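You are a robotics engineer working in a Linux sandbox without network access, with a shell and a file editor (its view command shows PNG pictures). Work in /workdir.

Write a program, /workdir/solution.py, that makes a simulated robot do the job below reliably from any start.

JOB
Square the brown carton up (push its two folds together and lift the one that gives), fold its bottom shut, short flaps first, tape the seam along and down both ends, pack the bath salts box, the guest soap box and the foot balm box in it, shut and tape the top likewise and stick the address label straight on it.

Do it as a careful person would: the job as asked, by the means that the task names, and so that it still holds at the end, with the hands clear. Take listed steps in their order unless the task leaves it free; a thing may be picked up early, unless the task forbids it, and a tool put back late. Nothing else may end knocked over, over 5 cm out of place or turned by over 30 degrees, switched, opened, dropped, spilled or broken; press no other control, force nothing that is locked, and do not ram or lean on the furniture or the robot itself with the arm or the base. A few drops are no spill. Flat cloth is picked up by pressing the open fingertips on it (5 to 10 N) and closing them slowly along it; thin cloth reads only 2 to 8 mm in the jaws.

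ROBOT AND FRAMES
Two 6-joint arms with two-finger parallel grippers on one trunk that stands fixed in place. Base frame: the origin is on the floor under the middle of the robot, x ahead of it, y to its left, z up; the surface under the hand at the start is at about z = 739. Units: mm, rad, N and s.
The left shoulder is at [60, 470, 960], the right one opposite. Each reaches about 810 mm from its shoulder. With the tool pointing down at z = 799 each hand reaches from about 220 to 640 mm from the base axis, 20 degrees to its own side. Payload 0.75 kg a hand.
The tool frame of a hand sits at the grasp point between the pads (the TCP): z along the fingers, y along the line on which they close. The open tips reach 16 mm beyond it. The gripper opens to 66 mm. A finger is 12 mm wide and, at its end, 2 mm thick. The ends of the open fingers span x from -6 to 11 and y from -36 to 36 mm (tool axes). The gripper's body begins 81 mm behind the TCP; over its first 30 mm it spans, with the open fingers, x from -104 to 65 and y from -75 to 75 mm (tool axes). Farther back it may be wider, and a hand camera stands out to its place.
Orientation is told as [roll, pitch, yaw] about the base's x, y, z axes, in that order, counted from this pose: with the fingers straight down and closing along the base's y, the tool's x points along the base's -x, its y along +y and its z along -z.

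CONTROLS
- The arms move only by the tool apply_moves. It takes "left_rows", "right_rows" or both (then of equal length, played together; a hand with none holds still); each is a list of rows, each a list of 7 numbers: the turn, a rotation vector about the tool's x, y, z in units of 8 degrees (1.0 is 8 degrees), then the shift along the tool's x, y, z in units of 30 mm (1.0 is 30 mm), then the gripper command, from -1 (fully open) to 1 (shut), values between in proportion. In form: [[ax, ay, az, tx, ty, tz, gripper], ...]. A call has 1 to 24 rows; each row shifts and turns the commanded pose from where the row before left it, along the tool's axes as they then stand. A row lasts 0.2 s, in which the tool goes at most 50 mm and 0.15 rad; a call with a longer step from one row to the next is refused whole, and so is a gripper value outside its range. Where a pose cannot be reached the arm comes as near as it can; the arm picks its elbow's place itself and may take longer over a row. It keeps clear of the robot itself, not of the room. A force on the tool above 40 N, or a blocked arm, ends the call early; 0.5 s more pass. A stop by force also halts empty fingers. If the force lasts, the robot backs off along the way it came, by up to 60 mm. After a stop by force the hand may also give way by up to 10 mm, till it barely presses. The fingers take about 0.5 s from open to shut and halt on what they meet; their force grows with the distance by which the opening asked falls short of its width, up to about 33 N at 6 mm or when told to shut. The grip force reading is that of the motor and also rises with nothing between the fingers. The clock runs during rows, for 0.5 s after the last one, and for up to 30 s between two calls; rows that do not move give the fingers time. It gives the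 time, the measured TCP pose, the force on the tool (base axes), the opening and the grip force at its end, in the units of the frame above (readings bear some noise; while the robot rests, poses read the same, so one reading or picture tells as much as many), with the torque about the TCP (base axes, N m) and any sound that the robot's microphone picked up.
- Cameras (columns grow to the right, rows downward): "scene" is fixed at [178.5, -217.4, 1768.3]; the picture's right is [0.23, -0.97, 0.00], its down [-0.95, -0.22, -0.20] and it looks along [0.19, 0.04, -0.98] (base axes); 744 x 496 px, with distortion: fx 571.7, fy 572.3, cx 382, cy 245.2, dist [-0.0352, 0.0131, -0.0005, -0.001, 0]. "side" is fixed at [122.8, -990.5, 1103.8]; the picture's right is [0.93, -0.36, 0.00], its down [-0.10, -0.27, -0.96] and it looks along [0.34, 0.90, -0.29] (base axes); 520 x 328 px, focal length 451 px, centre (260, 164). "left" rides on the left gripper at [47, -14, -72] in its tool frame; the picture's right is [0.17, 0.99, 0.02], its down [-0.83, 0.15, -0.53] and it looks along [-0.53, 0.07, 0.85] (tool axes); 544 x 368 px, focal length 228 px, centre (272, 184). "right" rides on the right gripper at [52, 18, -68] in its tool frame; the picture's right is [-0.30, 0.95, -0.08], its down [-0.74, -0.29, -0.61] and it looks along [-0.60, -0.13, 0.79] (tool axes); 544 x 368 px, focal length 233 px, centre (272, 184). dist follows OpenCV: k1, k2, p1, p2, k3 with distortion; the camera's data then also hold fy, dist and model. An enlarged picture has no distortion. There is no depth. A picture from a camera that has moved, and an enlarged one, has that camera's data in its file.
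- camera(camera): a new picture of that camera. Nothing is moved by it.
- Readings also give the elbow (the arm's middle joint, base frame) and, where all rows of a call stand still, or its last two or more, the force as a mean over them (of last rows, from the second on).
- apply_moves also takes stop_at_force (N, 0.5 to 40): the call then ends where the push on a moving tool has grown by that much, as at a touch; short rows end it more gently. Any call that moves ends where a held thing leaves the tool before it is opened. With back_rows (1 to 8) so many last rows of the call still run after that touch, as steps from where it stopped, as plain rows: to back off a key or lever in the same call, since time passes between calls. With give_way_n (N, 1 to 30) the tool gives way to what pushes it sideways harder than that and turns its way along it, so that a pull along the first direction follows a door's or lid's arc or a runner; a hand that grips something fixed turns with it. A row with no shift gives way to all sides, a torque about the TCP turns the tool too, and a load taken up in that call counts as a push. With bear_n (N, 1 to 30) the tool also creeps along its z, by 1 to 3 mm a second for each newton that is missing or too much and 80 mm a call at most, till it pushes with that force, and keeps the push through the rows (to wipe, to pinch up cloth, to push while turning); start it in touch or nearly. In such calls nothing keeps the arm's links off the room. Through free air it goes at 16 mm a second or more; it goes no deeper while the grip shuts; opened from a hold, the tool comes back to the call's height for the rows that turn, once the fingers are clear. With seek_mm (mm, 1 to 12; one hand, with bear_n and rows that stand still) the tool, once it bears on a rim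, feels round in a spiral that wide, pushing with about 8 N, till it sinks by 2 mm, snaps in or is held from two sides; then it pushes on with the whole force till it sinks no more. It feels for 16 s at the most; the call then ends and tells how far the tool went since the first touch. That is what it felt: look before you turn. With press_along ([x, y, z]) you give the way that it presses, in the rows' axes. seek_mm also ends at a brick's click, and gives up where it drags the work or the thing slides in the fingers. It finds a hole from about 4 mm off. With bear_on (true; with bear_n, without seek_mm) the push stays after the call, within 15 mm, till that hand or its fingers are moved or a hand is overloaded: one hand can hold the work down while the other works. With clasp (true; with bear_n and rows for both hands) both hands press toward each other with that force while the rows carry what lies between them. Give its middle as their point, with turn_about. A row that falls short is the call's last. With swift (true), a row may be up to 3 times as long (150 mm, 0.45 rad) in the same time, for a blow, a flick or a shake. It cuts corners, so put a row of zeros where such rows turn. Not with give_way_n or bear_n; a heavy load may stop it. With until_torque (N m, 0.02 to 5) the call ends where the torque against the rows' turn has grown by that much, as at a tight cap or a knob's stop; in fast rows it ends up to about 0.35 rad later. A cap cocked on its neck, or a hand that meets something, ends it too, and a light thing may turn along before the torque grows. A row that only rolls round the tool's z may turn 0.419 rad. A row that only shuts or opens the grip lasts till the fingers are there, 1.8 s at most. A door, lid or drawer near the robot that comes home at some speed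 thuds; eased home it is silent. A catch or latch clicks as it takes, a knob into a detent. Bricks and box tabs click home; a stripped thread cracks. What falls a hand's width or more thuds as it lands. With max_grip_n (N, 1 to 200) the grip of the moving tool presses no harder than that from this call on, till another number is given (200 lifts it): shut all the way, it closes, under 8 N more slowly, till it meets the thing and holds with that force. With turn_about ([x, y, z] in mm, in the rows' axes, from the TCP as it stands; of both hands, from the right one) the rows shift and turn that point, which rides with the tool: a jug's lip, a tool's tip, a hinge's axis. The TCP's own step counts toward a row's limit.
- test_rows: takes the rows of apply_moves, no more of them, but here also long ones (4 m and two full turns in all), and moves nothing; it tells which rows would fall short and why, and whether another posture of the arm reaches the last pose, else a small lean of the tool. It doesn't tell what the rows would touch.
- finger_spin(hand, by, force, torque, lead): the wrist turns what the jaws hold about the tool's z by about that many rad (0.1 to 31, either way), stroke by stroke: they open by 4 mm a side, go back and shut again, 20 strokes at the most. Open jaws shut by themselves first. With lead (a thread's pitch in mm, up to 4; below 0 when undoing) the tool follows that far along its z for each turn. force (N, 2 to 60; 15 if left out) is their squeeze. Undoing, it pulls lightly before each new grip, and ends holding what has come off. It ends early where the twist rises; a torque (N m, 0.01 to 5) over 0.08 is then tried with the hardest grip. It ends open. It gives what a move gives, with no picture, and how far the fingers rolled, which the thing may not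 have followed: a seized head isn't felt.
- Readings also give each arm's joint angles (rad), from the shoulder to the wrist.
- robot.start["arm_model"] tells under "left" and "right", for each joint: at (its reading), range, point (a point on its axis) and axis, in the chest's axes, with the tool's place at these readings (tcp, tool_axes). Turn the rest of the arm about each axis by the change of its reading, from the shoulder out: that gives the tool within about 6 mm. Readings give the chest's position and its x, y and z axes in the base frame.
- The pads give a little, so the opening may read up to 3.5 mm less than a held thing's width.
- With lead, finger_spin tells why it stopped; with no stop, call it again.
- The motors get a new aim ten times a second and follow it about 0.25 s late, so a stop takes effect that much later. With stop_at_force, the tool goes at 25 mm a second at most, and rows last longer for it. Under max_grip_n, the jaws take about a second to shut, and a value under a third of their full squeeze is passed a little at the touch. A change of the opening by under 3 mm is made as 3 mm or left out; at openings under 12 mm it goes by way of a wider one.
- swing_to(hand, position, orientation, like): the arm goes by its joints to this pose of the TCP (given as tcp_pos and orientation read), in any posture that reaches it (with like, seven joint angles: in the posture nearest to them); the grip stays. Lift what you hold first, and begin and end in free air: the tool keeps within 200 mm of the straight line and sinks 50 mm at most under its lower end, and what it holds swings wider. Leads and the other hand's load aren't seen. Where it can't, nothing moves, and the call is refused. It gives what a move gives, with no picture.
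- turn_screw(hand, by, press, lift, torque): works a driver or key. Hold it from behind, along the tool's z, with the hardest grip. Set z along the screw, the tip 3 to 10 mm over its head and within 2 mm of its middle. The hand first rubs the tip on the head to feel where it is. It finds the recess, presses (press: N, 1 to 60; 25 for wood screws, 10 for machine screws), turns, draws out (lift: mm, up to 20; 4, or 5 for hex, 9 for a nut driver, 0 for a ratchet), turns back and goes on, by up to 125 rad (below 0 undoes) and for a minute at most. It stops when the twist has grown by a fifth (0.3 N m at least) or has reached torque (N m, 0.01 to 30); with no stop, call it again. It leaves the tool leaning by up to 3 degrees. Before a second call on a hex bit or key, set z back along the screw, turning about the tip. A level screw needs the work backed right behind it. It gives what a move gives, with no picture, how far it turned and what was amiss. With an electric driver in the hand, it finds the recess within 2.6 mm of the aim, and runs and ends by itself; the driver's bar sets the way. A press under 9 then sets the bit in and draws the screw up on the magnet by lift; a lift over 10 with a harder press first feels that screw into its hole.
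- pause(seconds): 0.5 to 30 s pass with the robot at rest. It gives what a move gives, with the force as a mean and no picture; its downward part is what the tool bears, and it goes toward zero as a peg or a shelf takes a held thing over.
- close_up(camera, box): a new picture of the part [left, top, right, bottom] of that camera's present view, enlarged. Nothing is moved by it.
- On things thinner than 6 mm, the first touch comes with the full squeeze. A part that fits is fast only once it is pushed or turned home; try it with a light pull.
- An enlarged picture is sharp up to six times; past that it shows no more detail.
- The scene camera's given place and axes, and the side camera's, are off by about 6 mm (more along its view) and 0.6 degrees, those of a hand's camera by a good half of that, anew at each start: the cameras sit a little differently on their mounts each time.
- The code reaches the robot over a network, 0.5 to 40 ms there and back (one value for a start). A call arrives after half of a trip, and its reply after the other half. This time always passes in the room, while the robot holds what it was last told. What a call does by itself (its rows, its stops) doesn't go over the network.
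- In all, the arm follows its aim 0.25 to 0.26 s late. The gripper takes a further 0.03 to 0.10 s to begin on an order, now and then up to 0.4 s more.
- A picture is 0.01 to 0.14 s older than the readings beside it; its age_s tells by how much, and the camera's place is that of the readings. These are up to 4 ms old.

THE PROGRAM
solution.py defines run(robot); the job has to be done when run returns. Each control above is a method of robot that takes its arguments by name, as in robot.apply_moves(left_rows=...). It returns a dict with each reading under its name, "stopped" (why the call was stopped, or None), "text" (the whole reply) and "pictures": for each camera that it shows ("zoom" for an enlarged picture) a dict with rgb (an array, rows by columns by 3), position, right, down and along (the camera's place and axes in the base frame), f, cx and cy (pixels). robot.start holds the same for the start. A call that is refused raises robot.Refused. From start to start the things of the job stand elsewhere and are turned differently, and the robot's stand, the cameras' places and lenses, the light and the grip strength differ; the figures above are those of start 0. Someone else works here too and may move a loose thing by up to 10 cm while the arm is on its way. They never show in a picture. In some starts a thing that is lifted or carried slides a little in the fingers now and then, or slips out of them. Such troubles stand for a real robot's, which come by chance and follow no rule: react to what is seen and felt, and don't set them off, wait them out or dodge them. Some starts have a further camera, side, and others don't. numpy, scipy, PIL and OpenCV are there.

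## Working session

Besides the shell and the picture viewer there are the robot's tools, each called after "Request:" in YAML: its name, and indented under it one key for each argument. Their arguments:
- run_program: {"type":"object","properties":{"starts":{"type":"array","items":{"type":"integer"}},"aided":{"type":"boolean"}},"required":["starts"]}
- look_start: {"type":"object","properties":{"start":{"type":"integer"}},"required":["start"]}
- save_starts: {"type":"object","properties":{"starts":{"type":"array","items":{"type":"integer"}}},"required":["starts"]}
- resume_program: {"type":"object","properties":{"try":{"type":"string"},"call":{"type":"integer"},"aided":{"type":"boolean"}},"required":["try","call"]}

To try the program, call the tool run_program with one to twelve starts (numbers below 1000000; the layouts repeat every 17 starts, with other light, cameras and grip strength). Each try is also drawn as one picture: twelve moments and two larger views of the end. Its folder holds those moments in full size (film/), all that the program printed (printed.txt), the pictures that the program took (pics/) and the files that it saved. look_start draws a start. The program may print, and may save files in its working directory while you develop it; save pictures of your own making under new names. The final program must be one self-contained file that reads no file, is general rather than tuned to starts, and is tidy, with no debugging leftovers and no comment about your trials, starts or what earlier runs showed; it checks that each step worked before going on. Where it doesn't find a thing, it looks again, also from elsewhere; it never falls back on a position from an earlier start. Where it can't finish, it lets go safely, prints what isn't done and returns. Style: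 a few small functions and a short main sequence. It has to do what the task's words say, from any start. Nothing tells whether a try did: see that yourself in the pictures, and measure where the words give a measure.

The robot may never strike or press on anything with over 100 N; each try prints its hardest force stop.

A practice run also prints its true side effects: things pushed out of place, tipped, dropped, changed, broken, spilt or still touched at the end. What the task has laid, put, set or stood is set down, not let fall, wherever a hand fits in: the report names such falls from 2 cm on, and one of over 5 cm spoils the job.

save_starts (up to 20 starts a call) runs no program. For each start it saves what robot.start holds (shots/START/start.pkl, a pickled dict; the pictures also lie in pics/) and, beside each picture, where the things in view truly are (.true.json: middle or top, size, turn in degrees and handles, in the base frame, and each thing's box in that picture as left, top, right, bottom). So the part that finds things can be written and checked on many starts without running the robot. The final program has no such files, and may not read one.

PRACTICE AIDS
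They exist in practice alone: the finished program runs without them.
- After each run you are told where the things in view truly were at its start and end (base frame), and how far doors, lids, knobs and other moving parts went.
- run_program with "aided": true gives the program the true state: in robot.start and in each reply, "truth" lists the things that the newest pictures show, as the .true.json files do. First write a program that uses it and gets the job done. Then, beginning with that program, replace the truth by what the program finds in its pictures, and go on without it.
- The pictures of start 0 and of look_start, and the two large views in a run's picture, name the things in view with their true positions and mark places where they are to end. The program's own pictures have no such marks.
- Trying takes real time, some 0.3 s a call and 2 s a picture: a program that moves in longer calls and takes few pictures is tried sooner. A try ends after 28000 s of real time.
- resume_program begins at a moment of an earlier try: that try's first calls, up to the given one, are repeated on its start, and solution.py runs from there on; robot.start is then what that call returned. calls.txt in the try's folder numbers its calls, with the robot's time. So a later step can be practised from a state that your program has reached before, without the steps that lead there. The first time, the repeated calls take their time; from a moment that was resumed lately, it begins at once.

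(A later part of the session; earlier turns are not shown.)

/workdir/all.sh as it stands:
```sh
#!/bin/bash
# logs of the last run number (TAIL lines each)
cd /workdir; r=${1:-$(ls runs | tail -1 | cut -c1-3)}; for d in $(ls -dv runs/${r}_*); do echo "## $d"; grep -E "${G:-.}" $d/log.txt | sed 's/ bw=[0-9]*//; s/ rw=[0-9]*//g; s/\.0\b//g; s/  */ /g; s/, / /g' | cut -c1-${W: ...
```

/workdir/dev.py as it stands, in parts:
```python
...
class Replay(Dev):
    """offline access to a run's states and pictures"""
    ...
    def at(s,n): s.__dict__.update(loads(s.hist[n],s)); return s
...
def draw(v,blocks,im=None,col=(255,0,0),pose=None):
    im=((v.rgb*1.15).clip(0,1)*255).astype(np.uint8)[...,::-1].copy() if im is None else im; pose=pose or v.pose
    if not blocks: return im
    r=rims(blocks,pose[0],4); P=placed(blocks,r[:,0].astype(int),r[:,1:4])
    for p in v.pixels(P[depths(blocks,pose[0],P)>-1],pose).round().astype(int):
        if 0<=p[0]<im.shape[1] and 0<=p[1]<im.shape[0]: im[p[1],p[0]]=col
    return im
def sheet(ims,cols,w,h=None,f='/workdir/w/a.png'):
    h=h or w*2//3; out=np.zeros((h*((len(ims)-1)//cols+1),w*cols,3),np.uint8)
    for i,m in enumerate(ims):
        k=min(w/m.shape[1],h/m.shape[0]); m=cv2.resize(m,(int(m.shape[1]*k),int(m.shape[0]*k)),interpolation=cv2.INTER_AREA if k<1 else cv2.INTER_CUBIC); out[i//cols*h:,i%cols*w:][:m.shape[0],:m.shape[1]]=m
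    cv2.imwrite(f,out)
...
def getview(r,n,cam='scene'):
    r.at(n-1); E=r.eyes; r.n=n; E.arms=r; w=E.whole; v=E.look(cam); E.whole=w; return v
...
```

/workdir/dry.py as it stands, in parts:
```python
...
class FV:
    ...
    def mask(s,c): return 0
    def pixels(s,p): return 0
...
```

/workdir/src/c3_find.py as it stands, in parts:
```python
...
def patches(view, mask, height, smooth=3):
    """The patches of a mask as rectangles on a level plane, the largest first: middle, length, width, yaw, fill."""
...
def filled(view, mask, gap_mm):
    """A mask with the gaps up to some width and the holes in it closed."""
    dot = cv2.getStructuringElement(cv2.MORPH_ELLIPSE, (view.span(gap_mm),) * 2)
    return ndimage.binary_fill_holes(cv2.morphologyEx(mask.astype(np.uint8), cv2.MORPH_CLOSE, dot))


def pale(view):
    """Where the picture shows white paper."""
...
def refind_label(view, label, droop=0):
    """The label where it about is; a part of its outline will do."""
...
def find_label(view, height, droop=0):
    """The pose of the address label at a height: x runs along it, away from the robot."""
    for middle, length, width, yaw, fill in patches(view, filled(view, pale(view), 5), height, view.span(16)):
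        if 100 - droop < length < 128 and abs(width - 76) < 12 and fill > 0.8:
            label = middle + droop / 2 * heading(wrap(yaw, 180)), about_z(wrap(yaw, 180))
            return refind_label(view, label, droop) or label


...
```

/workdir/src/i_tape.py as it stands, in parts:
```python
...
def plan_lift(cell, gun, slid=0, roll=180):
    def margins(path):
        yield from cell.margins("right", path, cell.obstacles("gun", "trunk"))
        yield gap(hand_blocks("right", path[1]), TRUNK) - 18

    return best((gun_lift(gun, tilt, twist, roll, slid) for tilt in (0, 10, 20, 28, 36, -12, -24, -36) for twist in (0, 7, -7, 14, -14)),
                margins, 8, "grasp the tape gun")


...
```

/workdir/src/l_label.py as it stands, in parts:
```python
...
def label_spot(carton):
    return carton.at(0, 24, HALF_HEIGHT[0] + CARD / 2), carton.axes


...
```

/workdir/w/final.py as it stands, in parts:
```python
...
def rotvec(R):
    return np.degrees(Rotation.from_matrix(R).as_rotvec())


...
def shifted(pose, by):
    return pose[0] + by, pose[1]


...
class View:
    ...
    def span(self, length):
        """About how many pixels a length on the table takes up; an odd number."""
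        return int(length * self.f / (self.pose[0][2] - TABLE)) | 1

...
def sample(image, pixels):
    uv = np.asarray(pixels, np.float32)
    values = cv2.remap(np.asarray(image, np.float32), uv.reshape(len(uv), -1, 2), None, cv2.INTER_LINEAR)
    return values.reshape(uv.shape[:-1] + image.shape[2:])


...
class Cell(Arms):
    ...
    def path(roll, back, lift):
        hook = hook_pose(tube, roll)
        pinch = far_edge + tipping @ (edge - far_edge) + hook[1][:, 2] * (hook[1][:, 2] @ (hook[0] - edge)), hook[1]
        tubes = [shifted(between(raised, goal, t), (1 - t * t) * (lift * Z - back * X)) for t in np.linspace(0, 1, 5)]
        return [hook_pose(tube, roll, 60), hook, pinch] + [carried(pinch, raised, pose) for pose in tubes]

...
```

```bash
cd /workdir; sed -i 's/-12, -24, -36) for twist/-12, -24, -36, -48) for twist/' src/i_tape.py; cp w/whole.py solution.py; cat w/whole.py; export OMP_NUM_THREADS=1; python3 dry.py 0 2 5 11 14 16 | cut -c1-420; cat > w/l7.py <<'E'
import sys; sys.path[:0]=['/workdir']
from dev import *
for d in sorted(glob.glob('/workdir/runs/11[49]*_start*')):
    t=open(d+'/log.txt').read()
    if 'label lies' not in t: continue
    n=int(re.findall(r'\[(\d+)\] label \(',t)[-1])
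    r=Replay(d); v=getview(r,n); m,A=shifted(label_spot(r.carton),103*Z)
    P=find_label(v,m[2],20); print(np.r_[(A.T@(P[0]-m))[:2],rotvec(A.T@P[1])[2],refind_label.dbg*100],end=' ')
E
python3 w/l7.py
```

```text
import sys; sys.path.insert(0,'/workdir')
from dev import *
def body(b): steps(b)
run=harness(body)
0: t=937 calls=576 left trunk 13 pick_box:40<move_box:79; left feeder -1 steady_carton:223<tape_seam:271; left feeder 1 steady_carton:224<tape_seam:271; right trunk -5 roll:186<tape_down_and_cut:239; left feeder -1 lift_left_hand:204<withdraw_gun:248 
2: t=929 calls=583 right trunk -7 roll:186<tape_down_and_cut:239 
5: t=865 calls=549 right trunk -10 roll:186<tape_down_and_cut:239 
11: t=965 calls=585 left trunk 13 turn_long_flap:160<fold_long_flap:173; right trunk 0 roll:186<tape_down_and_cut:239 
14: t=946 calls=583 right leaflet -3 shove:100<slide_flat:120; left trunk 16 turn_long_flap:160<fold_long_flap:173; left feeder -16 steady_carton:223<tape_seam:271; left feeder -11 steady_carton:224<tape_seam:271; right trunk -6 roll:186<tape_down_and_cut:239; left feeder -16 lift_left_hand:204<withdraw_gun:248 
16: t=862 calls=531 right trunk -4 roll:186<tape_down_and_cut:239 
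[ 0.8  2.5  0.6 99.1] [  3.5  -4.4  -0.2 100. ] [  3.7  -0.2   0.  100. ] [  0.5   1.8   1.1 100. ] [ 0.2  0.8  0.5 99.1] [  2.8  -2.5  -0.2 100. ] [  0.5  -0.1  -0.1 100. ] [-1.2 -0.1  0.3 99.1] [ 1.8 -0.2 -0.1 99.1] [-0.   6.6  1.6 98.3] [  0.7   0.1   0.5 100. ] [ -0.7   3.2   0.8 100. ] [  6.1   6.7   0.8 100. ] [ -2.5  -2.3  -0.8 100. ] [  2.6   4.5   0.7 100. ] [  1.2  -2.5   0.9 100. ] [ -2.   -2.3   0.3 100. ] 
```

Request:
run_program:
  starts: [53,56,62,63,64,65,66,67,68,69,70,71]
  aided: true

```text
start 53: the program ran to its end; ended at 1404 s after 679 calls; force stops 0; side effects: none; picture: runs/125_start53/film.png
truly, at the start (base frame, mm): brown carton middle [388.0, -163.0, 735.0], turned -116.0 degrees; bath salts box middle [393.0, 194.0, 754.0], turned -69.0 degrees; brown carton inside top [348.0, -144.0, 812.0], turned -116.0 degrees; guest soap box middle [313.0, 55.0, 749.0], turned -91.0 degrees; foot balm box middle [472.0, 31.0, 752.0], turned -77.0 degrees; address label middle [580.0, 77.0, 808.0], turned -99.0 degrees; brown carton back top flap middle [404.0, -336.0, 744.0], turned to 0.0 degrees (shut 90.0, open 0.0); brown carton back wall middle [324.0, -298.0, 744.0], turned to 178.0 degrees (shut 90.0, open 0.0); brown carton front top flap middle [468.0, -201.0, 735.0], turned to 0.0 degrees (shut 90.0, open 0.0); brown carton left top flap middle [480.0, -168.0, 741.0], turned to 0.0 degrees (shut 90.0, open 0.0); brown carton left wall middle [403.0, -131.0, 741.0], turned to 2.0 degrees (shut 90.0, open 0.0); brown carton back bottom flap middle [243.0, -260.0, 744.0], turned to 0.0 degrees (shut 90.0, open 0.0); brown carton front bottom flap middle [308.0, -124.0, 735.0], turned to 0.0 degrees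 (shut 90.0, open 0.0); brown carton left bottom flap middle [327.0, -94.0, 741.0], turned to 0.0 degrees (shut 90.0, open 0.0); red tape gun middle [371.0, -536.0, 762.0], turned 29.0 degrees; label feeder middle [605.0, 73.0, 771.0], turned -99.0 degrees
truly, at the end (base frame, mm): brown carton middle [481.0, -82.0, 785.0], turned -54.0 degrees; bath salts box middle [426.0, -130.0, 795.0], turned -142.0 degrees; brown carton inside top [419.0, -128.0, 741.0], turned -54.0 degrees; guest soap box middle [431.0, -92.0, 755.0], turned -144.0 degrees; foot balm box middle [458.0, -142.0, 759.0], turned 38.0 degrees; address label middle [436.0, -115.0, 838.0], turned -144.0 degrees; red tape gun middle [378.0, -530.0, 762.0], turned 29.0 degrees
truly, parts that move: brown carton back top flap turns from 90 (shut) to 0 (open) degrees: 0 at the start, -0.3 to 90.3 on the way, 90.2 at the end; brown carton back wall turns from 90 (shut) to 0 (open) degrees: 178 at the start, 45 to 178 on the way, 91.8 at the end; brown carton front top flap turns from 90 (shut) to 0 (open) degrees: 0 at the start, -1.4 to 90.4 on the way, 90.3 at the end; brown carton left top flap turns from 90 (shut) to 0 (open) degrees: 0 at the start, -0.5 to 149.1 on the way, 90.1 at the end; brown carton left wall turns from 90 (shut) to 0 (open) degrees: 2 at the start, 2 to 135 on the way, 88.2 at the end; brown carton back bottom flap turns from 90 (shut) to 0 (open) degrees: 0 at the start, -3.8 to 90.3 on the way, 90 at the end; brown carton front bottom flap turns from 90 (shut) to 0 (open) degrees: 0 at the start, -0.1 to 90.3 on the way, 90 at the end; brown carton left bottom flap turns from 90 (shut) to 0 (open) degrees: 0 at the start, 0 to 147.6 on the way, 89.7 at the end

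start 56: the program ran to its end; ended at 933 s after 501 calls; force stops 0; side effects: none; picture: runs/125_start56/film.png
truly, at the start (base frame, mm): brown carton middle [502.0, -165.0, 736.0], turned -89.0 degrees; bath salts box middle [459.0, 61.0, 754.0], turned 167.0 degrees; brown carton inside top [457.0, -166.0, 812.0], turned -89.0 degrees; guest soap box middle [629.0, 200.0, 749.0], turned -11.0 degrees; foot balm box middle [427.0, 206.0, 752.0], turned 76.0 degrees; address label middle [619.0, 83.0, 809.0], turned -106.0 degrees; brown carton left bottom flap middle [416.0, -132.0, 742.0], turned to 0.0 degrees (shut 90.0, open 0.0); brown carton front bottom flap middle [413.0, -167.0, 736.0], turned to 0.0 degrees (shut 90.0, open 0.0); brown carton back bottom flap middle [417.0, -317.0, 745.0], turned to 0.0 degrees (shut 90.0, open 0.0); brown carton left wall middle [501.0, -130.0, 742.0], turned to 2.0 degrees (shut 90.0, open 0.0); brown carton right bottom flap middle [421.0, -352.0, 738.0], turned to -0.0 degrees (shut 90.0, open 0.0); brown carton back wall middle [505.0, -315.0, 745.0], turned to 178.0 degrees (shut 90.0, open 0.0); brown carton left top flap middle [586.0, -128.0, 742.0], turned to 0.0 degrees (shut 90.0, open 0.0); brown carton right wall middle [506.0, -350.0, 738.0], turned to 2.0 degrees (shut 90.0, open 0.0); brown carton front top flap middle [591.0, -163.0, 736.0], turned to 0.0 degrees (shut 90.0, open 0.0); brown carton back top flap middle [594.0, -313.0, 745.0], turned to 0.0 degrees (shut 90.0, open 0.0)
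truly, at the end (base frame, mm): brown carton middle [472.0, -117.0, 786.0], turned -50.0 degrees; bath salts box middle [416.0, -165.0, 797.0], turned 41.0 degrees; brown carton inside top [413.0, -166.0, 742.0], turned -50.0 degrees; guest soap box middle [412.0, -129.0, 756.0], turned -140.0 degrees; foot balm box middle [448.0, -175.0, 760.0], turned 41.0 degrees; address label middle [619.0, 83.0, 809.0], turned -106.0 degrees; red tape gun middle [484.0, -598.0, 763.0], turned -47.0 degrees
truly, parts that move: brown carton left bottom flap turns from 90 (shut) to 0 (open) degrees: 0 at the start, -0.9 to 154.7 on the way, 90 at the end; brown carton front bottom flap turns from 90 (shut) to 0 (open) degrees: 0 at the start, -0.1 to 90.4 on the way, 90.3 at the end; brown carton back bottom flap turns from 90 (shut) to 0 (open) degrees: 0 at the start, -3.6 to 90.5 on the way, 90.3 at the end; brown carton left wall turns from 90 (shut) to 0 (open) degrees: 2 at the start, 2 to 135 on the way, 87.4 at the end; brown carton right bottom flap turns from 90 (shut) to 0 (open) degrees: -0 at the start, -0.4 to 152.2 on the way, 90 at the end; brown carton back wall turns from 90 (shut) to 0 (open) degrees: 178 at the start, 45 to 178 on the way, 92.6 at the end; brown carton left top flap turns from 90 (shut) to 0 (open) degrees: 0 at the start, 0 to 0 on the way, 0 at the end; brown carton right wall turns from 90 (shut) to 0 (open) degrees: 2 at the start, 2 to 135 on the way, 87.4 at the end

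start 62: the program ran to its end; ended at 1422 s after 660 calls; force stops 0; side effects: none; picture: runs/125_start62/film.png
truly, at the start (base frame, mm): brown carton middle [336.0, -249.0, 732.0], turned -101.0 degrees; bath salts box middle [402.0, -29.0, 750.0], turned 160.0 degrees; brown carton inside top [293.0, -241.0, 809.0], turned -101.0 degrees; guest soap box middle [421.0, 235.0, 745.0], turned -19.0 degrees; foot balm box middle [350.0, 124.0, 748.0], turned -23.0 degrees; address label middle [570.0, -74.0, 806.0], turned -67.0 degrees; brown carton back wall middle [307.0, -396.0, 741.0], turned to 178.0 degrees (shut 90.0, open 0.0); brown carton left wall middle [343.0, -215.0, 739.0], turned to 2.0 degrees (shut 90.0, open 0.0); brown carton back top flap middle [394.0, -414.0, 741.0], turned to 0.0 degrees (shut 90.0, open 0.0); brown carton front top flap middle [424.0, -267.0, 732.0], turned to 0.0 degrees (shut 90.0, open 0.0); brown carton back bottom flap middle [220.0, -379.0, 741.0], turned to 0.0 degrees (shut 90.0, open 0.0); brown carton right wall middle [300.0, -431.0, 735.0], turned to 2.0 degrees (shut 90.0, open 0.0); brown carton front bottom flap middle [249.0, -232.0, 732.0], turned to 0.0 degrees (shut 90.0, open 0.0); brown carton left top flap middle [427.0, -232.0, 739.0], turned to 0.0 degrees (shut 90.0, open 0.0); brown carton left bottom flap middle [260.0, -198.0, 739.0], turned to 0.0 degrees (shut 90.0, open 0.0); brown carton right top flap middle [383.0, -448.0, 735.0], turned to -0.0 degrees (shut 90.0, open 0.0)
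truly, at the end (base frame, mm): brown carton middle [415.0, -142.0, 783.0], turned -53.0 degrees; bath salts box middle [366.0, -189.0, 789.0], turned 40.0 degrees; brown carton inside top [354.0, -189.0, 738.0], turned -53.0 degrees; guest soap box middle [362.0, -154.0, 751.0], turned -140.0 degrees; foot balm box middle [395.0, -198.0, 754.0], turned -140.0 degrees; address label middle [377.0, -171.0, 835.0], turned -143.0 degrees; red tape gun middle [348.0, -633.0, 759.0], turned 3.0 degrees
truly, parts that move: brown carton back wall turns from 90 (shut) to 0 (open) degrees: 178 at the start, 45 to 178 on the way, 92.4 at the end; brown carton left wall turns from 90 (shut) to 0 (open) degrees: 2 at the start, 2 to 135 on the way, 87.6 at the end; brown carton back top flap turns from 90 (shut) to 0 (open) degrees: 0 at the start, -0.7 to 90.3 on the way, 90.3 at the end; brown carton front top flap turns from 90 (shut) to 0 (open) degrees: 0 at the start, -0.1 to 90.4 on the way, 90.4 at the end; brown carton back bottom flap turns from 90 (shut) to 0 (open) degrees: 0 at the start, -3.5 to 90.3 on the way, 90 at the end; brown carton right wall turns from 90 (shut) to 0 (open) degrees: 2 at the start, 2 to 135 on the way, 87.6 at the end; brown carton front bottom flap turns from 90 (shut) to 0 (open) degrees: 0 at the start, -0.1 to 90.3 on the way, 90 at the end; brown carton left top flap turns from 90 (shut) to 0 (open) degrees: 0 at the start, -0.3 to 152.6 on the way, 91.5 at the end

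start 63: the program ran to its end; ended at 1244 s after 608 calls; force stops 0; side effects: none; picture: runs/125_start63/film.png
truly, at the start (base frame, mm): brown carton middle [442.0, -58.0, 732.0], turned -80.0 degrees; bath salts box middle [410.0, 303.0, 750.0], turned -78.0 degrees; brown carton inside top [398.0, -66.0, 809.0], turned -80.0 degrees; guest soap box middle [420.0, 168.0, 745.0], turned 175.0 degrees; foot balm box middle [647.0, 329.0, 748.0], turned 118.0 degrees; address label middle [581.0, 201.0, 806.0], turned -95.0 degrees; brown carton left bottom flap middle [352.0, -39.0, 739.0], turned to 0.0 degrees (shut 90.0, open 0.0); brown carton front bottom flap middle [355.0, -74.0, 732.0], turned to 0.0 degrees (shut 90.0, open 0.0); brown carton back bottom flap middle [381.0, -222.0, 741.0], turned to 0.0 degrees (shut 90.0, open 0.0); brown carton left wall middle [436.0, -24.0, 739.0], turned to 2.0 degrees (shut 90.0, open 0.0); brown carton back wall middle [469.0, -206.0, 741.0], turned to 178.0 degrees (shut 90.0, open 0.0); brown carton right bottom flap middle [391.0, -256.0, 735.0], turned to -0.0 degrees (shut 90.0, open 0.0); brown carton right wall middle [475.0, -241.0, 735.0], turned to 2.0 degrees (shut 90.0, open 0.0); brown carton left top flap middle [520.0, -9.0, 739.0], turned to 0.0 degrees (shut 90.0, open 0.0); brown carton front top flap middle [530.0, -43.0, 732.0], turned to 0.0 degrees (shut 90.0, open 0.0); brown carton back top flap middle [556.0, -190.0, 741.0], turned to 0.0 degrees (shut 90.0, open 0.0)
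truly, at the end (base frame, mm): brown carton middle [477.0, -105.0, 783.0], turned -51.0 degrees; bath salts box middle [428.0, -150.0, 787.0], turned -140.0 degrees; brown carton inside top [417.0, -153.0, 738.0], turned -51.0 degrees; guest soap box middle [425.0, -113.0, 751.0], turned 40.0 degrees; foot balm box middle [460.0, -159.0, 754.0], turned 40.0 degrees; address label middle [437.0, -136.0, 835.0], turned -142.0 degrees
truly, parts that move: brown carton left bottom flap turns from 90 (shut) to 0 (open) degrees: 0 at the start, 0 to 150.3 on the way, 89.7 at the end; brown carton front bottom flap turns from 90 (shut) to 0 (open) degrees: 0 at the start, -0.1 to 90.3 on the way, 90 at the end; brown carton back bottom flap turns from 90 (shut) to 0 (open) degrees: 0 at the start, -4.4 to 90.4 on the way, 90 at the end; brown carton left wall turns from 90 (shut) to 0 (open) degrees: 2 at the start, 2 to 135 on the way, 88.3 at the end; brown carton back wall turns from 90 (shut) to 0 (open) degrees: 178 at the start, 45 to 178 on the way, 91.7 at the end; brown carton right bottom flap turns from 90 (shut) to 0 (open) degrees: -0 at the start, -0.4 to 151.4 on the way, 89.7 at the end; brown carton right wall turns from 90 (shut) to 0 (open) degrees: 2 at the start, 2 to 135 on the way, 88.3 at the end; brown carton left top flap turns from 90 (shut) to 0 (open) degrees: 0 at the start, -0.2 to 151.7 on the way, 90 at the end

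start 64: the program ran to its end; ended at 1325 s after 639 calls; force stops 0; side effects: none; picture: runs/125_start64/film.png
truly, at the start (base frame, mm): brown carton middle [388.0, -121.0, 735.0], turned -95.0 degrees; bath salts box middle [596.0, 294.0, 753.0], turned -7.0 degrees; brown carton inside top [344.0, -117.0, 812.0], turned -95.0 degrees; guest soap box middle [368.0, 133.0, 748.0], turned 150.0 degrees; foot balm box middle [485.0, 114.0, 751.0], turned 17.0 degrees; address label middle [632.0, 103.0, 808.0], turned -123.0 degrees; brown carton left bottom flap middle [307.0, -78.0, 742.0], turned to 0.0 degrees (shut 90.0, open 0.0); brown carton front bottom flap middle [300.0, -113.0, 735.0], turned to 0.0 degrees (shut 90.0, open 0.0); brown carton left wall middle [391.0, -86.0, 742.0], turned to 2.0 degrees (shut 90.0, open 0.0); brown carton back bottom flap middle [286.0, -262.0, 744.0], turned to 0.0 degrees (shut 90.0, open 0.0); brown carton back wall middle [374.0, -270.0, 744.0], turned to 178.0 degrees (shut 90.0, open 0.0); brown carton left top flap middle [476.0, -94.0, 742.0], turned to 0.0 degrees (shut 90.0, open 0.0); brown carton front top flap middle [476.0, -129.0, 735.0], turned to 0.0 degrees (shut 90.0, open 0.0); brown carton back top flap middle [462.0, -279.0, 744.0], turned to 0.0 degrees (shut 90.0, open 0.0)
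truly, at the end (base frame, mm): brown carton middle [480.0, -95.0, 786.0], turned -50.0 degrees; bath salts box middle [430.0, -143.0, 792.0], turned -137.0 degrees; brown carton inside top [421.0, -145.0, 741.0], turned -50.0 degrees; guest soap box middle [426.0, -109.0, 754.0], turned 42.0 degrees; foot balm box middle [458.0, -152.0, 757.0], turned 43.0 degrees; address label middle [442.0, -129.0, 838.0], turned -140.0 degrees; red tape gun middle [508.0, -493.0, 762.0], turned -39.0 degrees
truly, parts that move: brown carton left bottom flap turns from 90 (shut) to 0 (open) degrees: 0 at the start, 0 to 149.5 on the way, 89.7 at the end; brown carton front bottom flap turns from 90 (shut) to 0 (open) degrees: 0 at the start, -0.1 to 90.3 on the way, 90 at the end; brown carton left wall turns from 90 (shut) to 0 (open) degrees: 2 at the start, 2 to 135 on the way, 87.4 at the end; brown carton back bottom flap turns from 90 (shut) to 0 (open) degrees: 0 at the start, -4.6 to 90.3 on the way, 90 at the end; brown carton back wall turns from 90 (shut) to 0 (open) degrees: 178 at the start, 45 to 178 on the way, 92.6 at the end; brown carton left top flap turns from 90 (shut) to 0 (open) degrees: 0 at the start, -0.2 to 151.8 on the way, 91.1 at the end; brown carton front top flap turns from 90 (shut) to 0 (open) degrees: 0 at the start, -0.3 to 90.3 on the way, 90.3 at the end; brown carton back top flap turns from 90 (shut) to 0 (open) degrees: 0 at the start, -0.1 to 90.4 on the way, 90.2 at the end

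start 65: the program ran to its end; ended at 1386 s after 655 calls; force stops 0; side effects: gift label is still touched; picture: runs/125_start65/film.png
truly, at the start (base frame, mm): bath salts box middle [341.0, 128.0, 750.0], turned 56.0 degrees; brown carton inside top [457.0, -233.0, 810.0], turned -115.0 degrees; guest soap box middle [366.0, 12.0, 745.0], turned -128.0 degrees; foot balm box middle [322.0, -102.0, 748.0], turned 116.0 degrees; address label middle [527.0, 10.0, 806.0], turned -55.0 degrees; brown carton back bottom flap middle [354.0, -350.0, 742.0], turned to 0.0 degrees (shut 90.0, open 0.0); brown carton back wall middle [434.0, -387.0, 742.0], turned to 178.0 degrees (shut 90.0, open 0.0); brown carton right bottom flap middle [342.0, -383.0, 736.0], turned to -0.0 degrees (shut 90.0, open 0.0); brown carton front bottom flap middle [417.0, -214.0, 733.0], turned to 0.0 degrees (shut 90.0, open 0.0); brown carton left bottom flap middle [435.0, -184.0, 739.0], turned to 0.0 degrees (shut 90.0, open 0.0); brown carton left wall middle [512.0, -220.0, 739.0], turned to 2.0 degrees (shut 90.0, open 0.0); brown carton back top flap middle [515.0, -425.0, 742.0], turned to 0.0 degrees (shut 90.0, open 0.0); brown carton front top flap middle [578.0, -289.0, 733.0], turned to 0.0 degrees (shut 90.0, open 0.0); label feeder middle [548.0, 25.0, 769.0], turned -55.0 degrees; brown carton left top flap middle [589.0, -256.0, 739.0], turned to 0.0 degrees (shut 90.0, open 0.0); carton leaflet middle [800.0, -291.0, 864.0], turned -70.0 degrees
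truly, at the end (base frame, mm): brown carton middle [421.0, -157.0, 784.0], turned -50.0 degrees; bath salts box middle [371.0, -204.0, 787.0], turned -139.0 degrees; brown carton inside top [362.0, -206.0, 739.0], turned -50.0 degrees; guest soap box middle [366.0, -170.0, 751.0], turned -140.0 degrees; foot balm box middle [399.0, -213.0, 754.0], turned -139.0 degrees; address label middle [267.0, 646.0, 990.0], turned 0.0 degrees; red tape gun middle [515.0, -660.0, 760.0], turned -14.0 degrees
truly, parts that move: brown carton back bottom flap turns from 90 (shut) to 0 (open) degrees: 0 at the start, -2.6 to 90.3 on the way, 90 at the end; brown carton back wall turns from 90 (shut) to 0 (open) degrees: 178 at the start, 45 to 178 on the way, 91 at the end; brown carton right bottom flap turns from 90 (shut) to 0 (open) degrees: -0 at the start, -0 to 150.9 on the way, 89.7 at the end; brown carton front bottom flap turns from 90 (shut) to 0 (open) degrees: 0 at the start, -0.1 to 90.3 on the way, 90 at the end; brown carton left bottom flap turns from 90 (shut) to 0 (open) degrees: 0 at the start, 0 to 148.6 on the way, 89.7 at the end; brown carton left wall turns from 90 (shut) to 0 (open) degrees: 2 at the start, 2 to 135 on the way, 89 at the end; brown carton back top flap turns from 90 (shut) to 0 (open) degrees: 0 at the start, 0 to 90.4 on the way, 90.3 at the end; brown carton front top flap turns from 90 (shut) to 0 (open) degrees: 0 at the start, -0.8 to 90.4 on the way, 90.3 at the end

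start 66: the program ran to its end; ended at 1364 s after 665 calls; force stops 0; side effects: none; picture: runs/125_start66/film.png
truly, at the start (base frame, mm): brown carton middle [371.0, -198.0, 732.0], turned -101.0 degrees; bath salts box middle [398.0, 194.0, 751.0], turned 121.0 degrees; brown carton inside top [327.0, -190.0, 809.0], turned -101.0 degrees; guest soap box middle [505.0, 144.0, 746.0], turned -143.0 degrees; foot balm box middle [484.0, -17.0, 749.0], turned -38.0 degrees; address label middle [618.0, 88.0, 806.0], turned -108.0 degrees; brown carton left bottom flap middle [294.0, -148.0, 739.0], turned to 0.0 degrees (shut 90.0, open 0.0); brown carton left wall middle [377.0, -164.0, 739.0], turned to 2.0 degrees (shut 90.0, open 0.0); brown carton front bottom flap middle [283.0, -181.0, 732.0], turned to 0.0 degrees (shut 90.0, open 0.0); brown carton left top flap middle [461.0, -180.0, 739.0], turned to 0.0 degrees (shut 90.0, open 0.0); brown carton back bottom flap middle [255.0, -329.0, 741.0], turned to 0.0 degrees (shut 90.0, open 0.0); brown carton front top flap middle [458.0, -215.0, 732.0], turned to 0.0 degrees (shut 90.0, open 0.0); brown carton back wall middle [342.0, -345.0, 741.0], turned to 178.0 degrees (shut 90.0, open 0.0); label feeder middle [643.0, 79.0, 768.0], turned -108.0 degrees; brown carton back top flap middle [429.0, -362.0, 741.0], turned to 0.0 degrees (shut 90.0, open 0.0)
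truly, at the end (base frame, mm): brown carton middle [442.0, -122.0, 783.0], turned -56.0 degrees; bath salts box middle [389.0, -159.0, 790.0], turned 35.0 degrees; brown carton inside top [379.0, -165.0, 738.0], turned -56.0 degrees; guest soap box middle [393.0, -125.0, 752.0], turned -146.0 degrees; foot balm box middle [417.0, -173.0, 755.0], turned -145.0 degrees; address label middle [399.0, -149.0, 835.0], turned -147.0 degrees; red tape gun middle [386.0, -592.0, 759.0], turned 32.0 degrees
truly, parts that move: brown carton left bottom flap turns from 90 (shut) to 0 (open) degrees: 0 at the start, -0.2 to 151 on the way, 89.7 at the end; brown carton left wall turns from 90 (shut) to 0 (open) degrees: 2 at the start, 2 to 135 on the way, 89.1 at the end; brown carton front bottom flap turns from 90 (shut) to 0 (open) degrees: 0 at the start, -0.1 to 90.4 on the way, 90 at the end; brown carton left top flap turns from 90 (shut) to 0 (open) degrees: 0 at the start, -1.1 to 151 on the way, 90.6 at the end; brown carton back bottom flap turns from 90 (shut) to 0 (open) degrees: 0 at the start, -3.3 to 90.3 on the way, 90 at the end; brown carton front top flap turns from 90 (shut) to 0 (open) degrees: 0 at the start, 0 to 90.4 on the way, 90.3 at the end; brown carton back wall turns from 90 (shut) to 0 (open) degrees: 178 at the start, 45 to 178 on the way, 90.9 at the end; brown carton back top flap turns from 90 (shut) to 0 (open) degrees: 0 at the start, 0 to 90.4 on the way, 90.2 at the end

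start 67: the program ran to its end; ended at 1298 s after 637 calls; force stops 0; side effects: none; picture: runs/125_start67/film.png
truly, at the start (base frame, mm): brown carton middle [389.0, -88.0, 742.0], turned -74.0 degrees; bath salts box middle [418.0, 127.0, 759.0], turned 110.0 degrees; brown carton inside top [346.0, -100.0, 818.0], turned -74.0 degrees; guest soap box middle [495.0, 306.0, 754.0], turned 29.0 degrees; foot balm box middle [359.0, 322.0, 757.0], turned 111.0 degrees; address label middle [586.0, 53.0, 815.0], turned -78.0 degrees; brown carton left bottom flap middle [298.0, -77.0, 748.0], turned to 0.0 degrees (shut 90.0, open 0.0); brown carton front bottom flap middle [304.0, -112.0, 742.0], turned to 0.0 degrees (shut 90.0, open 0.0); brown carton left wall middle [380.0, -54.0, 748.0], turned to 2.0 degrees (shut 90.0, open 0.0); brown carton back bottom flap middle [344.0, -256.0, 751.0], turned to 0.0 degrees (shut 90.0, open 0.0); brown carton back wall middle [429.0, -232.0, 751.0], turned to 178.0 degrees (shut 90.0, open 0.0); brown carton left top flap middle [462.0, -31.0, 748.0], turned to 0.0 degrees (shut 90.0, open 0.0); brown carton front top flap middle [475.0, -64.0, 742.0], turned to 0.0 degrees (shut 90.0, open 0.0); brown carton right bottom flap middle [357.0, -289.0, 744.0], turned to -0.0 degrees (shut 90.0, open 0.0); brown carton right wall middle [439.0, -266.0, 744.0], turned to 2.0 degrees (shut 90.0, open 0.0); brown carton back top flap middle [515.0, -208.0, 751.0], turned to 0.0 degrees (shut 90.0, open 0.0)
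truly, at the end (base frame, mm): brown carton middle [462.0, -96.0, 792.0], turned -50.0 degrees; bath salts box middle [413.0, -142.0, 796.0], turned 42.0 degrees; brown carton inside top [403.0, -144.0, 748.0], turned -50.0 degrees; guest soap box middle [409.0, -112.0, 760.0], turned 42.0 degrees; foot balm box middle [440.0, -152.0, 763.0], turned 43.0 degrees; address label middle [422.0, -132.0, 845.0], turned -141.0 degrees; red tape gun middle [479.0, -528.0, 769.0], turned -38.0 degrees
truly, parts that move: brown carton left bottom flap turns from 90 (shut) to 0 (open) degrees: 0 at the start, 0 to 148.5 on the way, 89.7 at the end; brown carton front bottom flap turns from 90 (shut) to 0 (open) degrees: 0 at the start, -0.3 to 90.3 on the way, 90 at the end; brown carton left wall turns from 90 (shut) to 0 (open) degrees: 2 at the start, 2 to 135 on the way, 87.4 at the end; brown carton back bottom flap turns from 90 (shut) to 0 (open) degrees: 0 at the start, -4 to 90.3 on the way, 90 at the end; brown carton back wall turns from 90 (shut) to 0 (open) degrees: 178 at the start, 45 to 178 on the way, 92.6 at the end; brown carton left top flap turns from 90 (shut) to 0 (open) degrees: 0 at the start, 0 to 150.1 on the way, 90 at the end; brown carton front top flap turns from 90 (shut) to 0 (open) degrees: 0 at the start, -0.1 to 90.3 on the way, 90.3 at the end; brown carton right bottom flap turns from 90 (shut) to 0 (open) degrees: -0 at the start, -0.3 to 149.1 on the way, 89.7 at the end

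start 68: the program ran to its end; ended at 1592 s after 809 calls; force stops 0; side effects: none; picture: runs/125_start68/film.png
truly, at the start (base frame, mm): brown carton middle [380.0, -240.0, 741.0], turned -55.0 degrees; bath salts box middle [356.0, 133.0, 757.0], turned 112.0 degrees; brown carton inside top [343.0, -265.0, 817.0], turned -55.0 degrees; guest soap box middle [286.0, -2.0, 753.0], turned -20.0 degrees; foot balm box middle [250.0, 121.0, 755.0], turned -87.0 degrees; address label middle [499.0, 56.0, 814.0], turned -52.0 degrees; brown carton back bottom flap middle [392.0, -414.0, 750.0], turned to 0.0 degrees (shut 90.0, open 0.0); brown carton back wall middle [465.0, -363.0, 750.0], turned to 178.0 degrees (shut 90.0, open 0.0); brown carton right bottom flap middle [416.0, -440.0, 743.0], turned to -0.0 degrees (shut 90.0, open 0.0); red tape gun middle [458.0, -566.0, 768.0], turned 3.0 degrees; brown carton back top flap middle [538.0, -312.0, 750.0], turned to 0.0 degrees (shut 90.0, open 0.0); brown carton front bottom flap middle [307.0, -290.0, 741.0], turned to 0.0 degrees (shut 90.0, open 0.0); brown carton left bottom flap middle [290.0, -259.0, 747.0], turned to 0.0 degrees (shut 90.0, open 0.0); brown carton left wall middle [360.0, -211.0, 747.0], turned to 2.0 degrees (shut 90.0, open 0.0); brown carton front top flap middle [453.0, -189.0, 741.0], turned to 0.0 degrees (shut 90.0, open 0.0); label feeder middle [519.0, 72.0, 776.0], turned -52.0 degrees
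truly, at the end (base frame, mm): brown carton middle [462.0, -102.0, 791.0], turned -48.0 degrees; bath salts box middle [416.0, -150.0, 793.0], turned 44.0 degrees; brown carton inside top [405.0, -153.0, 747.0], turned -48.0 degrees; guest soap box middle [410.0, -122.0, 758.0], turned 41.0 degrees; foot balm box middle [443.0, -161.0, 762.0], turned -136.0 degrees; address label middle [424.0, -138.0, 844.0], turned -138.0 degrees; red tape gun middle [457.0, -564.0, 768.0], turned 2.0 degrees
truly, parts that move: brown carton back bottom flap turns from 90 (shut) to 0 (open) degrees: 0 at the start, -3.4 to 90.3 on the way, 90 at the end; brown carton back wall turns from 90 (shut) to 0 (open) degrees: 178 at the start, 45 to 178 on the way, 92.1 at the end; brown carton right bottom flap turns from 90 (shut) to 0 (open) degrees: -0 at the start, -0 to 149.9 on the way, 89.7 at the end; brown carton back top flap turns from 90 (shut) to 0 (open) degrees: 0 at the start, -1.2 to 90.3 on the way, 90.2 at the end; brown carton front bottom flap turns from 90 (shut) to 0 (open) degrees: 0 at the start, -0.7 to 90.3 on the way, 90 at the end; brown carton left bottom flap turns from 90 (shut) to 0 (open) degrees: 0 at the start, -0.3 to 148.1 on the way, 89.7 at the end; brown carton left wall turns from 90 (shut) to 0 (open) degrees: 2 at the start, 2 to 135 on the way, 87.9 at the end; brown carton front top flap turns from 90 (shut) to 0 (open) degrees: 0 at the start, -0.1 to 90.3 on the way, 90.3 at the end

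start 69: the program ran to its end; ended at 1369 s after 678 calls; force stops 1, the hardest at 40 N; side effects: none; picture: runs/125_start69/film.png
truly, at the start (base frame, mm): brown carton middle [407.0, -114.0, 734.0], turned -80.0 degrees; bath salts box middle [464.0, 259.0, 751.0], turned -79.0 degrees; brown carton inside top [363.0, -122.0, 811.0], turned -80.0 degrees; guest soap box middle [323.0, 57.0, 746.0], turned 39.0 degrees; foot balm box middle [342.0, 286.0, 749.0], turned -147.0 degrees; address label middle [554.0, 130.0, 807.0], turned -88.0 degrees; brown carton left bottom flap middle [318.0, -94.0, 740.0], turned to 0.0 degrees (shut 90.0, open 0.0); brown carton front bottom flap middle [320.0, -129.0, 734.0], turned to 0.0 degrees (shut 90.0, open 0.0); brown carton left wall middle [401.0, -80.0, 740.0], turned to 2.0 degrees (shut 90.0, open 0.0); brown carton back bottom flap middle [345.0, -277.0, 743.0], turned to 0.0 degrees (shut 90.0, open 0.0); brown carton back wall middle [433.0, -262.0, 743.0], turned to 178.0 degrees (shut 90.0, open 0.0); label feeder middle [580.0, 131.0, 770.0], turned -88.0 degrees; brown carton right bottom flap middle [355.0, -311.0, 737.0], turned to -0.0 degrees (shut 90.0, open 0.0); brown carton left top flap middle [485.0, -65.0, 740.0], turned to 0.0 degrees (shut 90.0, open 0.0); brown carton front top flap middle [495.0, -99.0, 734.0], turned to 0.0 degrees (shut 90.0, open 0.0); brown carton right wall middle [439.0, -297.0, 737.0], turned to 2.0 degrees (shut 90.0, open 0.0)
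truly, at the end (base frame, mm): brown carton middle [482.0, -104.0, 785.0], turned -51.0 degrees; bath salts box middle [433.0, -152.0, 788.0], turned -139.0 degrees; brown carton inside top [423.0, -153.0, 740.0], turned -51.0 degrees; guest soap box middle [429.0, -117.0, 752.0], turned 41.0 degrees; foot balm box middle [461.0, -160.0, 755.0], turned -139.0 degrees; address label middle [443.0, -138.0, 837.0], turned -141.0 degrees; red tape gun middle [473.0, -509.0, 761.0], turned 20.0 degrees
truly, parts that move: brown carton left bottom flap turns from 90 (shut) to 0 (open) degrees: 0 at the start, 0 to 151.6 on the way, 89.7 at the end; brown carton front bottom flap turns from 90 (shut) to 0 (open) degrees: 0 at the start, -0.2 to 90.4 on the way, 90 at the end; brown carton left wall turns from 90 (shut) to 0 (open) degrees: 2 at the start, 2 to 135 on the way, 88.1 at the end; brown carton back bottom flap turns from 90 (shut) to 0 (open) degrees: 0 at the start, -4.3 to 90.3 on the way, 90 at the end; brown carton back wall turns from 90 (shut) to 0 (open) degrees: 178 at the start, 45 to 178 on the way, 91.9 at the end; brown carton right bottom flap turns from 90 (shut) to 0 (open) degrees: -0 at the start, -0.7 to 151.5 on the way, 89.7 at the end; brown carton left top flap turns from 90 (shut) to 0 (open) degrees: 0 at the start, -0.2 to 151.2 on the way, 90.7 at the end; brown carton front top flap turns from 90 (shut) to 0 (open) degrees: 0 at the start, -0.6 to 90.4 on the way, 90.4 at the end

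start 70: the program ran to its end; ended at 1366 s after 692 calls; force stops 0; side effects: none; picture: runs/125_start70/film.png
truly, at the start (base frame, mm): brown carton middle [388.0, -163.0, 735.0], turned -116.0 degrees; bath salts box middle [393.0, 194.0, 754.0], turned -69.0 degrees; brown carton inside top [348.0, -144.0, 812.0], turned -116.0 degrees; guest soap box middle [313.0, 55.0, 749.0], turned -91.0 degrees; foot balm box middle [472.0, 31.0, 752.0], turned -77.0 degrees; address label middle [580.0, 77.0, 808.0], turned -99.0 degrees; brown carton left wall middle [403.0, -131.0, 741.0], turned to 2.0 degrees (shut 90.0, open 0.0); brown carton left bottom flap middle [327.0, -94.0, 741.0], turned to 0.0 degrees (shut 90.0, open 0.0); brown carton left top flap middle [480.0, -168.0, 741.0], turned to 0.0 degrees (shut 90.0, open 0.0); brown carton front bottom flap middle [308.0, -124.0, 735.0], turned to 0.0 degrees (shut 90.0, open 0.0); brown carton front top flap middle [468.0, -201.0, 735.0], turned to 0.0 degrees (shut 90.0, open 0.0); brown carton back wall middle [324.0, -298.0, 744.0], turned to 178.0 degrees (shut 90.0, open 0.0); brown carton back bottom flap middle [243.0, -260.0, 744.0], turned to 0.0 degrees (shut 90.0, open 0.0); brown carton back top flap middle [404.0, -336.0, 744.0], turned to 0.0 degrees (shut 90.0, open 0.0); label feeder middle [605.0, 73.0, 771.0], turned -99.0 degrees; red tape gun middle [371.0, -536.0, 762.0], turned 29.0 degrees
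truly, at the end (base frame, mm): brown carton middle [463.0, -113.0, 785.0], turned -54.0 degrees; bath salts box middle [409.0, -159.0, 795.0], turned -142.0 degrees; brown carton inside top [401.0, -158.0, 741.0], turned -54.0 degrees; guest soap box middle [406.0, -122.0, 755.0], turned -142.0 degrees; foot balm box middle [439.0, -169.0, 758.0], turned -142.0 degrees; address label middle [418.0, -144.0, 838.0], turned -143.0 degrees; red tape gun middle [363.0, -535.0, 762.0], turned 29.0 degrees
truly, parts that move: brown carton left wall turns from 90 (shut) to 0 (open) degrees: 2 at the start, 2 to 135 on the way, 88.1 at the end; brown carton left bottom flap turns from 90 (shut) to 0 (open) degrees: 0 at the start, -0.4 to 150.8 on the way, 89.7 at the end; brown carton left top flap turns from 90 (shut) to 0 (open) degrees: 0 at the start, 0 to 150.9 on the way, 90.6 at the end; brown carton front bottom flap turns from 90 (shut) to 0 (open) degrees: 0 at the start, -0.1 to 90.3 on the way, 90 at the end; brown carton front top flap turns from 90 (shut) to 0 (open) degrees: 0 at the start, -0.6 to 90.4 on the way, 90.3 at the end; brown carton back wall turns from 90 (shut) to 0 (open) degrees: 178 at the start, 45 to 178 on the way, 91.9 at the end; brown carton back bottom flap turns from 90 (shut) to 0 (open) degrees: 0 at the start, -3.6 to 90.3 on the way, 90 at the end; brown carton back top flap turns from 90 (shut) to 0 (open) degrees: 0 at the start, 0 to 90.4 on the way, 90.2 at the end

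start 71: the program ran to its end; ended at 1311 s after 635 calls; force stops 0; side effects: none; picture: runs/125_start71/film.png
truly, at the start (base frame, mm): brown carton middle [444.0, -147.0, 742.0], turned -68.0 degrees; bath salts box middle [385.0, 63.0, 761.0], turned -149.0 degrees; brown carton inside top [402.0, -164.0, 819.0], turned -68.0 degrees; guest soap box middle [384.0, 227.0, 756.0], turned -3.0 degrees; foot balm box middle [259.0, 169.0, 759.0], turned -47.0 degrees; address label middle [525.0, 125.0, 815.0], turned -76.0 degrees; brown carton left bottom flap middle [352.0, -146.0, 749.0], turned to 0.0 degrees (shut 90.0, open 0.0); brown carton front bottom flap middle [361.0, -180.0, 742.0], turned to 0.0 degrees (shut 90.0, open 0.0); brown carton left wall middle [431.0, -115.0, 749.0], turned to 2.0 degrees (shut 90.0, open 0.0); brown carton back bottom flap middle [417.0, -319.0, 751.0], turned to 0.0 degrees (shut 90.0, open 0.0); brown carton left top flap middle [509.0, -83.0, 749.0], turned to 0.0 degrees (shut 90.0, open 0.0); brown carton front top flap middle [526.0, -114.0, 742.0], turned to 0.0 degrees (shut 90.0, open 0.0); brown carton back wall middle [499.0, -286.0, 751.0], turned to 178.0 degrees (shut 90.0, open 0.0); brown carton right bottom flap middle [433.0, -351.0, 745.0], turned to -0.0 degrees (shut 90.0, open 0.0); brown carton right wall middle [512.0, -319.0, 745.0], turned to 2.0 degrees (shut 90.0, open 0.0); brown carton back top flap middle [582.0, -253.0, 751.0], turned to 0.0 degrees (shut 90.0, open 0.0)
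truly, at the end (base frame, mm): brown carton middle [467.0, -103.0, 793.0], turned -50.0 degrees; bath salts box middle [416.0, -151.0, 802.0], turned -138.0 degrees; brown carton inside top [409.0, -153.0, 748.0], turned -50.0 degrees; guest soap box middle [412.0, -114.0, 763.0], turned -139.0 degrees; foot balm box middle [448.0, -160.0, 766.0], turned -138.0 degrees; address label middle [425.0, -140.0, 845.0], turned -140.0 degrees; red tape gun middle [569.0, -534.0, 769.0], turned -19.0 degrees
truly, parts that move: brown carton left bottom flap turns from 90 (shut) to 0 (open) degrees: 0 at the start, -1 to 151.3 on the way, 89.7 at the end; brown carton front bottom flap turns from 90 (shut) to 0 (open) degrees: 0 at the start, -0.3 to 90.4 on the way, 90 at the end; brown carton left wall turns from 90 (shut) to 0 (open) degrees: 2 at the start, 2 to 135 on the way, 88.5 at the end; brown carton back bottom flap turns from 90 (shut) to 0 (open) degrees: 0 at the start, -4.5 to 90.4 on the way, 90 at the end; brown carton left top flap turns from 90 (shut) to 0 (open) degrees: 0 at the start, -1.1 to 152.6 on the way, 91.6 at the end; brown carton front top flap turns from 90 (shut) to 0 (open) degrees: 0 at the start, -0.5 to 90.4 on the way, 90.4 at the end; brown carton back wall turns from 90 (shut) to 0 (open) degrees: 178 at the start, 45 to 178 on the way, 91.5 at the end; brown carton right bottom flap turns from 90 (shut) to 0 (open) degrees: -0 at the start, -0 to 151.5 on the way, 89.7 at the end
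```

```bash
cd /workdir; cp -r src w/src_125; G='== done [7]|Failed|Error|MISHAP|force on|label lies|thud|gun fell' TAIL=9 W=170 ./all.sh 125 | sed 's/np.float64//g'; tail -14 runs/125_start56/log.txt | cut -c1-200; ls runs/125_start56/p0*.pkl | tail -12 | xargs -n1 basename | tr '\n' ' '; tail -16 runs/125_start65/log.txt | cut -c1-200
```

```text
## runs/125_start53
[678] label lies [-2. -2.4 0. ] -0.1
[679] == done 7 return_gun 
## runs/125_start56
[398] MISHAP pack_box dev.Mishap: the foot balm box has got out of reach ['pack_box' 'pick_box' 'plan']
 raise Failed(f"the {what} is not to be seen")
dev.Failed: the bath salts box is not to be seen
## runs/125_start62
[659] label lies [-3.6 4.7 0. ] -0.1
[660] == done 7 return_gun 
## runs/125_start63
[607] label lies [-2.9 1.9 0. ] -0.5
[608] == done 7 return_gun 
## runs/125_start64
[638] label lies [-2.2 1.8 0. ] -0.6
[639] == done 7 return_gun 
## runs/125_start65
 raise Failed(f"the {what} is not to be seen")
dev.Failed: the address label is not to be seen
## runs/125_start66
[664] label lies [-1.2 1.8 0. ] -0.6
[665] == done 7 return_gun 
## runs/125_start67
[636] label lies [-0.6 -1.5 0. ] -0.2
[637] == done 7 return_gun 
## runs/125_start68
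[808] label lies [-1.3 -0.1 0. ] 0
[809] == done 7 return_gun 
## runs/125_start69
[388] STOP ['stopped in row 2 (left hand): the force on the tool passed its limit at 40 N (the readings are from after the stop); the commanded pose is now the measured o
[388] MISHAP move_box dev.Mishap: an arm was stopped on its way ['move_box' 'pick_box' 'arrive']
[677] label lies [-1.2 1.1 0. ] -0.4
[678] == done 7 return_gun 
## runs/125_start70
[691] label lies [-3.2 -1.6 0. ] 0.5
[692] == done 7 return_gun 
## runs/125_start71
[397] STOP ['heard: thud' 'stopped in row 4 (left hand): the held thing left the tool; the commanded pose is now the measured one']
[397] MISHAP move_box dev.Mishap: a thing slipped out of the fingers ['move_box' 'lower_box' 'arrive' 'move' 'move' 'play']
[634] label lies [-1.3 -3.2 0. ] 0
[635] == done 7 return_gun 
  File "/workdir/src/k_pack.py", line 89, in pack_box
    if not is_packed(cell, name):
           ~~~~~~~~~^^^^^^^^^^^^
  File "/workdir/src/k_pack.py", line 44, in is_packed
    return (np.abs(carton.axes.T @ (cell.see_box(name)[0] - carton.middle))[:2] < [LONG / 2, WIDE / 2]).all()
                                    ~~~~~~~~~~~~^^^^^^
  File "/workdir/src/e_cell.py", line 69, in see_box
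    self.solids[name] = [self.seek(name + " box", lambda v: find_box(v, name, self.table), near, radius)]
                         ~~~~~~~~~^^^^^^^^^^^^^^^^^^^^^^^^^^^^^^^^^^^^^^^^^^^^^^^^^^^^^^^^^^^^^^^^^^^^^^
  File "/workdir/src/e_cell.py", line 64, in seek
    raise Failed(f"the {what} is not to be seen")
dev.Failed: the bath salts box is not to be seen

[501] END t 933.1 real 1006.0
p0463.pkl p0464.pkl p0467.pkl p0483.pkl p0484.pkl p0485.pkl p0486.pkl p0488.pkl p0491.pkl p0494.pkl p0497.pkl p0500.pkl   File "/workdir/dev.py", line 85, in steps
    for i in range(max(first,b.n>0),last): STEPS[i](b); b.park(); b.say('== done',i,STEPS[i].__name__,np.r_[b.workplace.middle[:2],b.workplace.yaw] if i in(1,3) else '')
                                           ~~~~~~~~^^^
  File "/workdir/src/l_label.py", line 81, in stick_label
    lay = take_label(cell)
  File "/workdir/src/l_label.py", line 54, in take_label
    cell.see_label(cell.label[0], 200)
    ~~~~~~~~~~~~~~^^^^^^^^^^^^^^^^^^^^
  File "/workdir/src/e_cell.py", line 84, in see_label
    self.label = self.seek("address label", lambda v: find_label(v, self.table + 75), near, radius)
                 ~~~~~~~~~^^^^^^^^^^^^^^^^^^^^^^^^^^^^^^^^^^^^^^^^^^^^^^^^^^^^^^^^^^^^^^^^^^^^^^^^^
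  File "/workdir/src/e_cell.py", line 64, in seek
    raise Failed(f"the {what} is not to be seen")
dev.Failed: the address label is not to be seen

[655] END t 1385.8 real 1675.0
```

```bash
cd /workdir; grep "\] label" runs/125_start65/log.txt; cat > w/v1.py <<'E'
import sys; sys.path[:0]=['/workdir']
from dev import *
M=lambda m:np.repeat(m[...,None],3,2).astype(np.uint8)*255
r=Replay('125_start56'); v=getview(r,484); c=r.carton
p=v.pixels(np.array([c.at(4+x,6+y,30) for x,y in((0,0),(24,0),(-24,0),(0,52),(0,-52),(25,20),(-25,20))]))
print(sample(v.hue,p).round(),sample(v.vivid,p)*100,sample(v.bright,p)*100,v.gain)
ims=[draw(v,[]),M(v.mask(BOXES['bath salts'][0])),M(pale(v))]
r=Replay('125_start65'); n=int(re.findall(r'\[(\d+)\] label',open(r.d+'/log.txt').read())[-1]); v=getview(r,n); m,A=shifted(label_spot(r.carton),103*Z)
ims+=[draw(v,[]),M(pale(v)),M(filled(v,pale(v),5))]; print(patches(v, filled(v, pale(v), 5), m[2], v.span(16)))
sheet(ims,3,600)
E
python3 w/v1.py | sed 's/np.float64//g'
```

```text
[636] label None
[218. 152. 156. 253. 204. 157. 157.] [ 8.3 52.4  5.5 22.2  9.2 49.3  6. ] [69.3  9.8 73.2 61.9 71.  14.6 73.3] [0.8 0.8 0.9]
[(array([ 383.4, -189. ,  941.1]), 133.51217651367188, 77.52688598632812, 130.05677795410156, 0.8289597006449955), (array([ 223. , -247.7,  941.1]), 45.14622116088867, 35.652442932128906, 51.26430892944336, 0.653833688810226), (array([ 272.5, -294.5,  941.1]), 40.27491760253906, 27.84209632873535, 143.06676483154297, 0.6012430019765709), (array([ 295.3, -194.9,  941.1]), 25.608592987060547, 21.022104263305664, 51.26872253417969, 0.8585570741764605)]
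```

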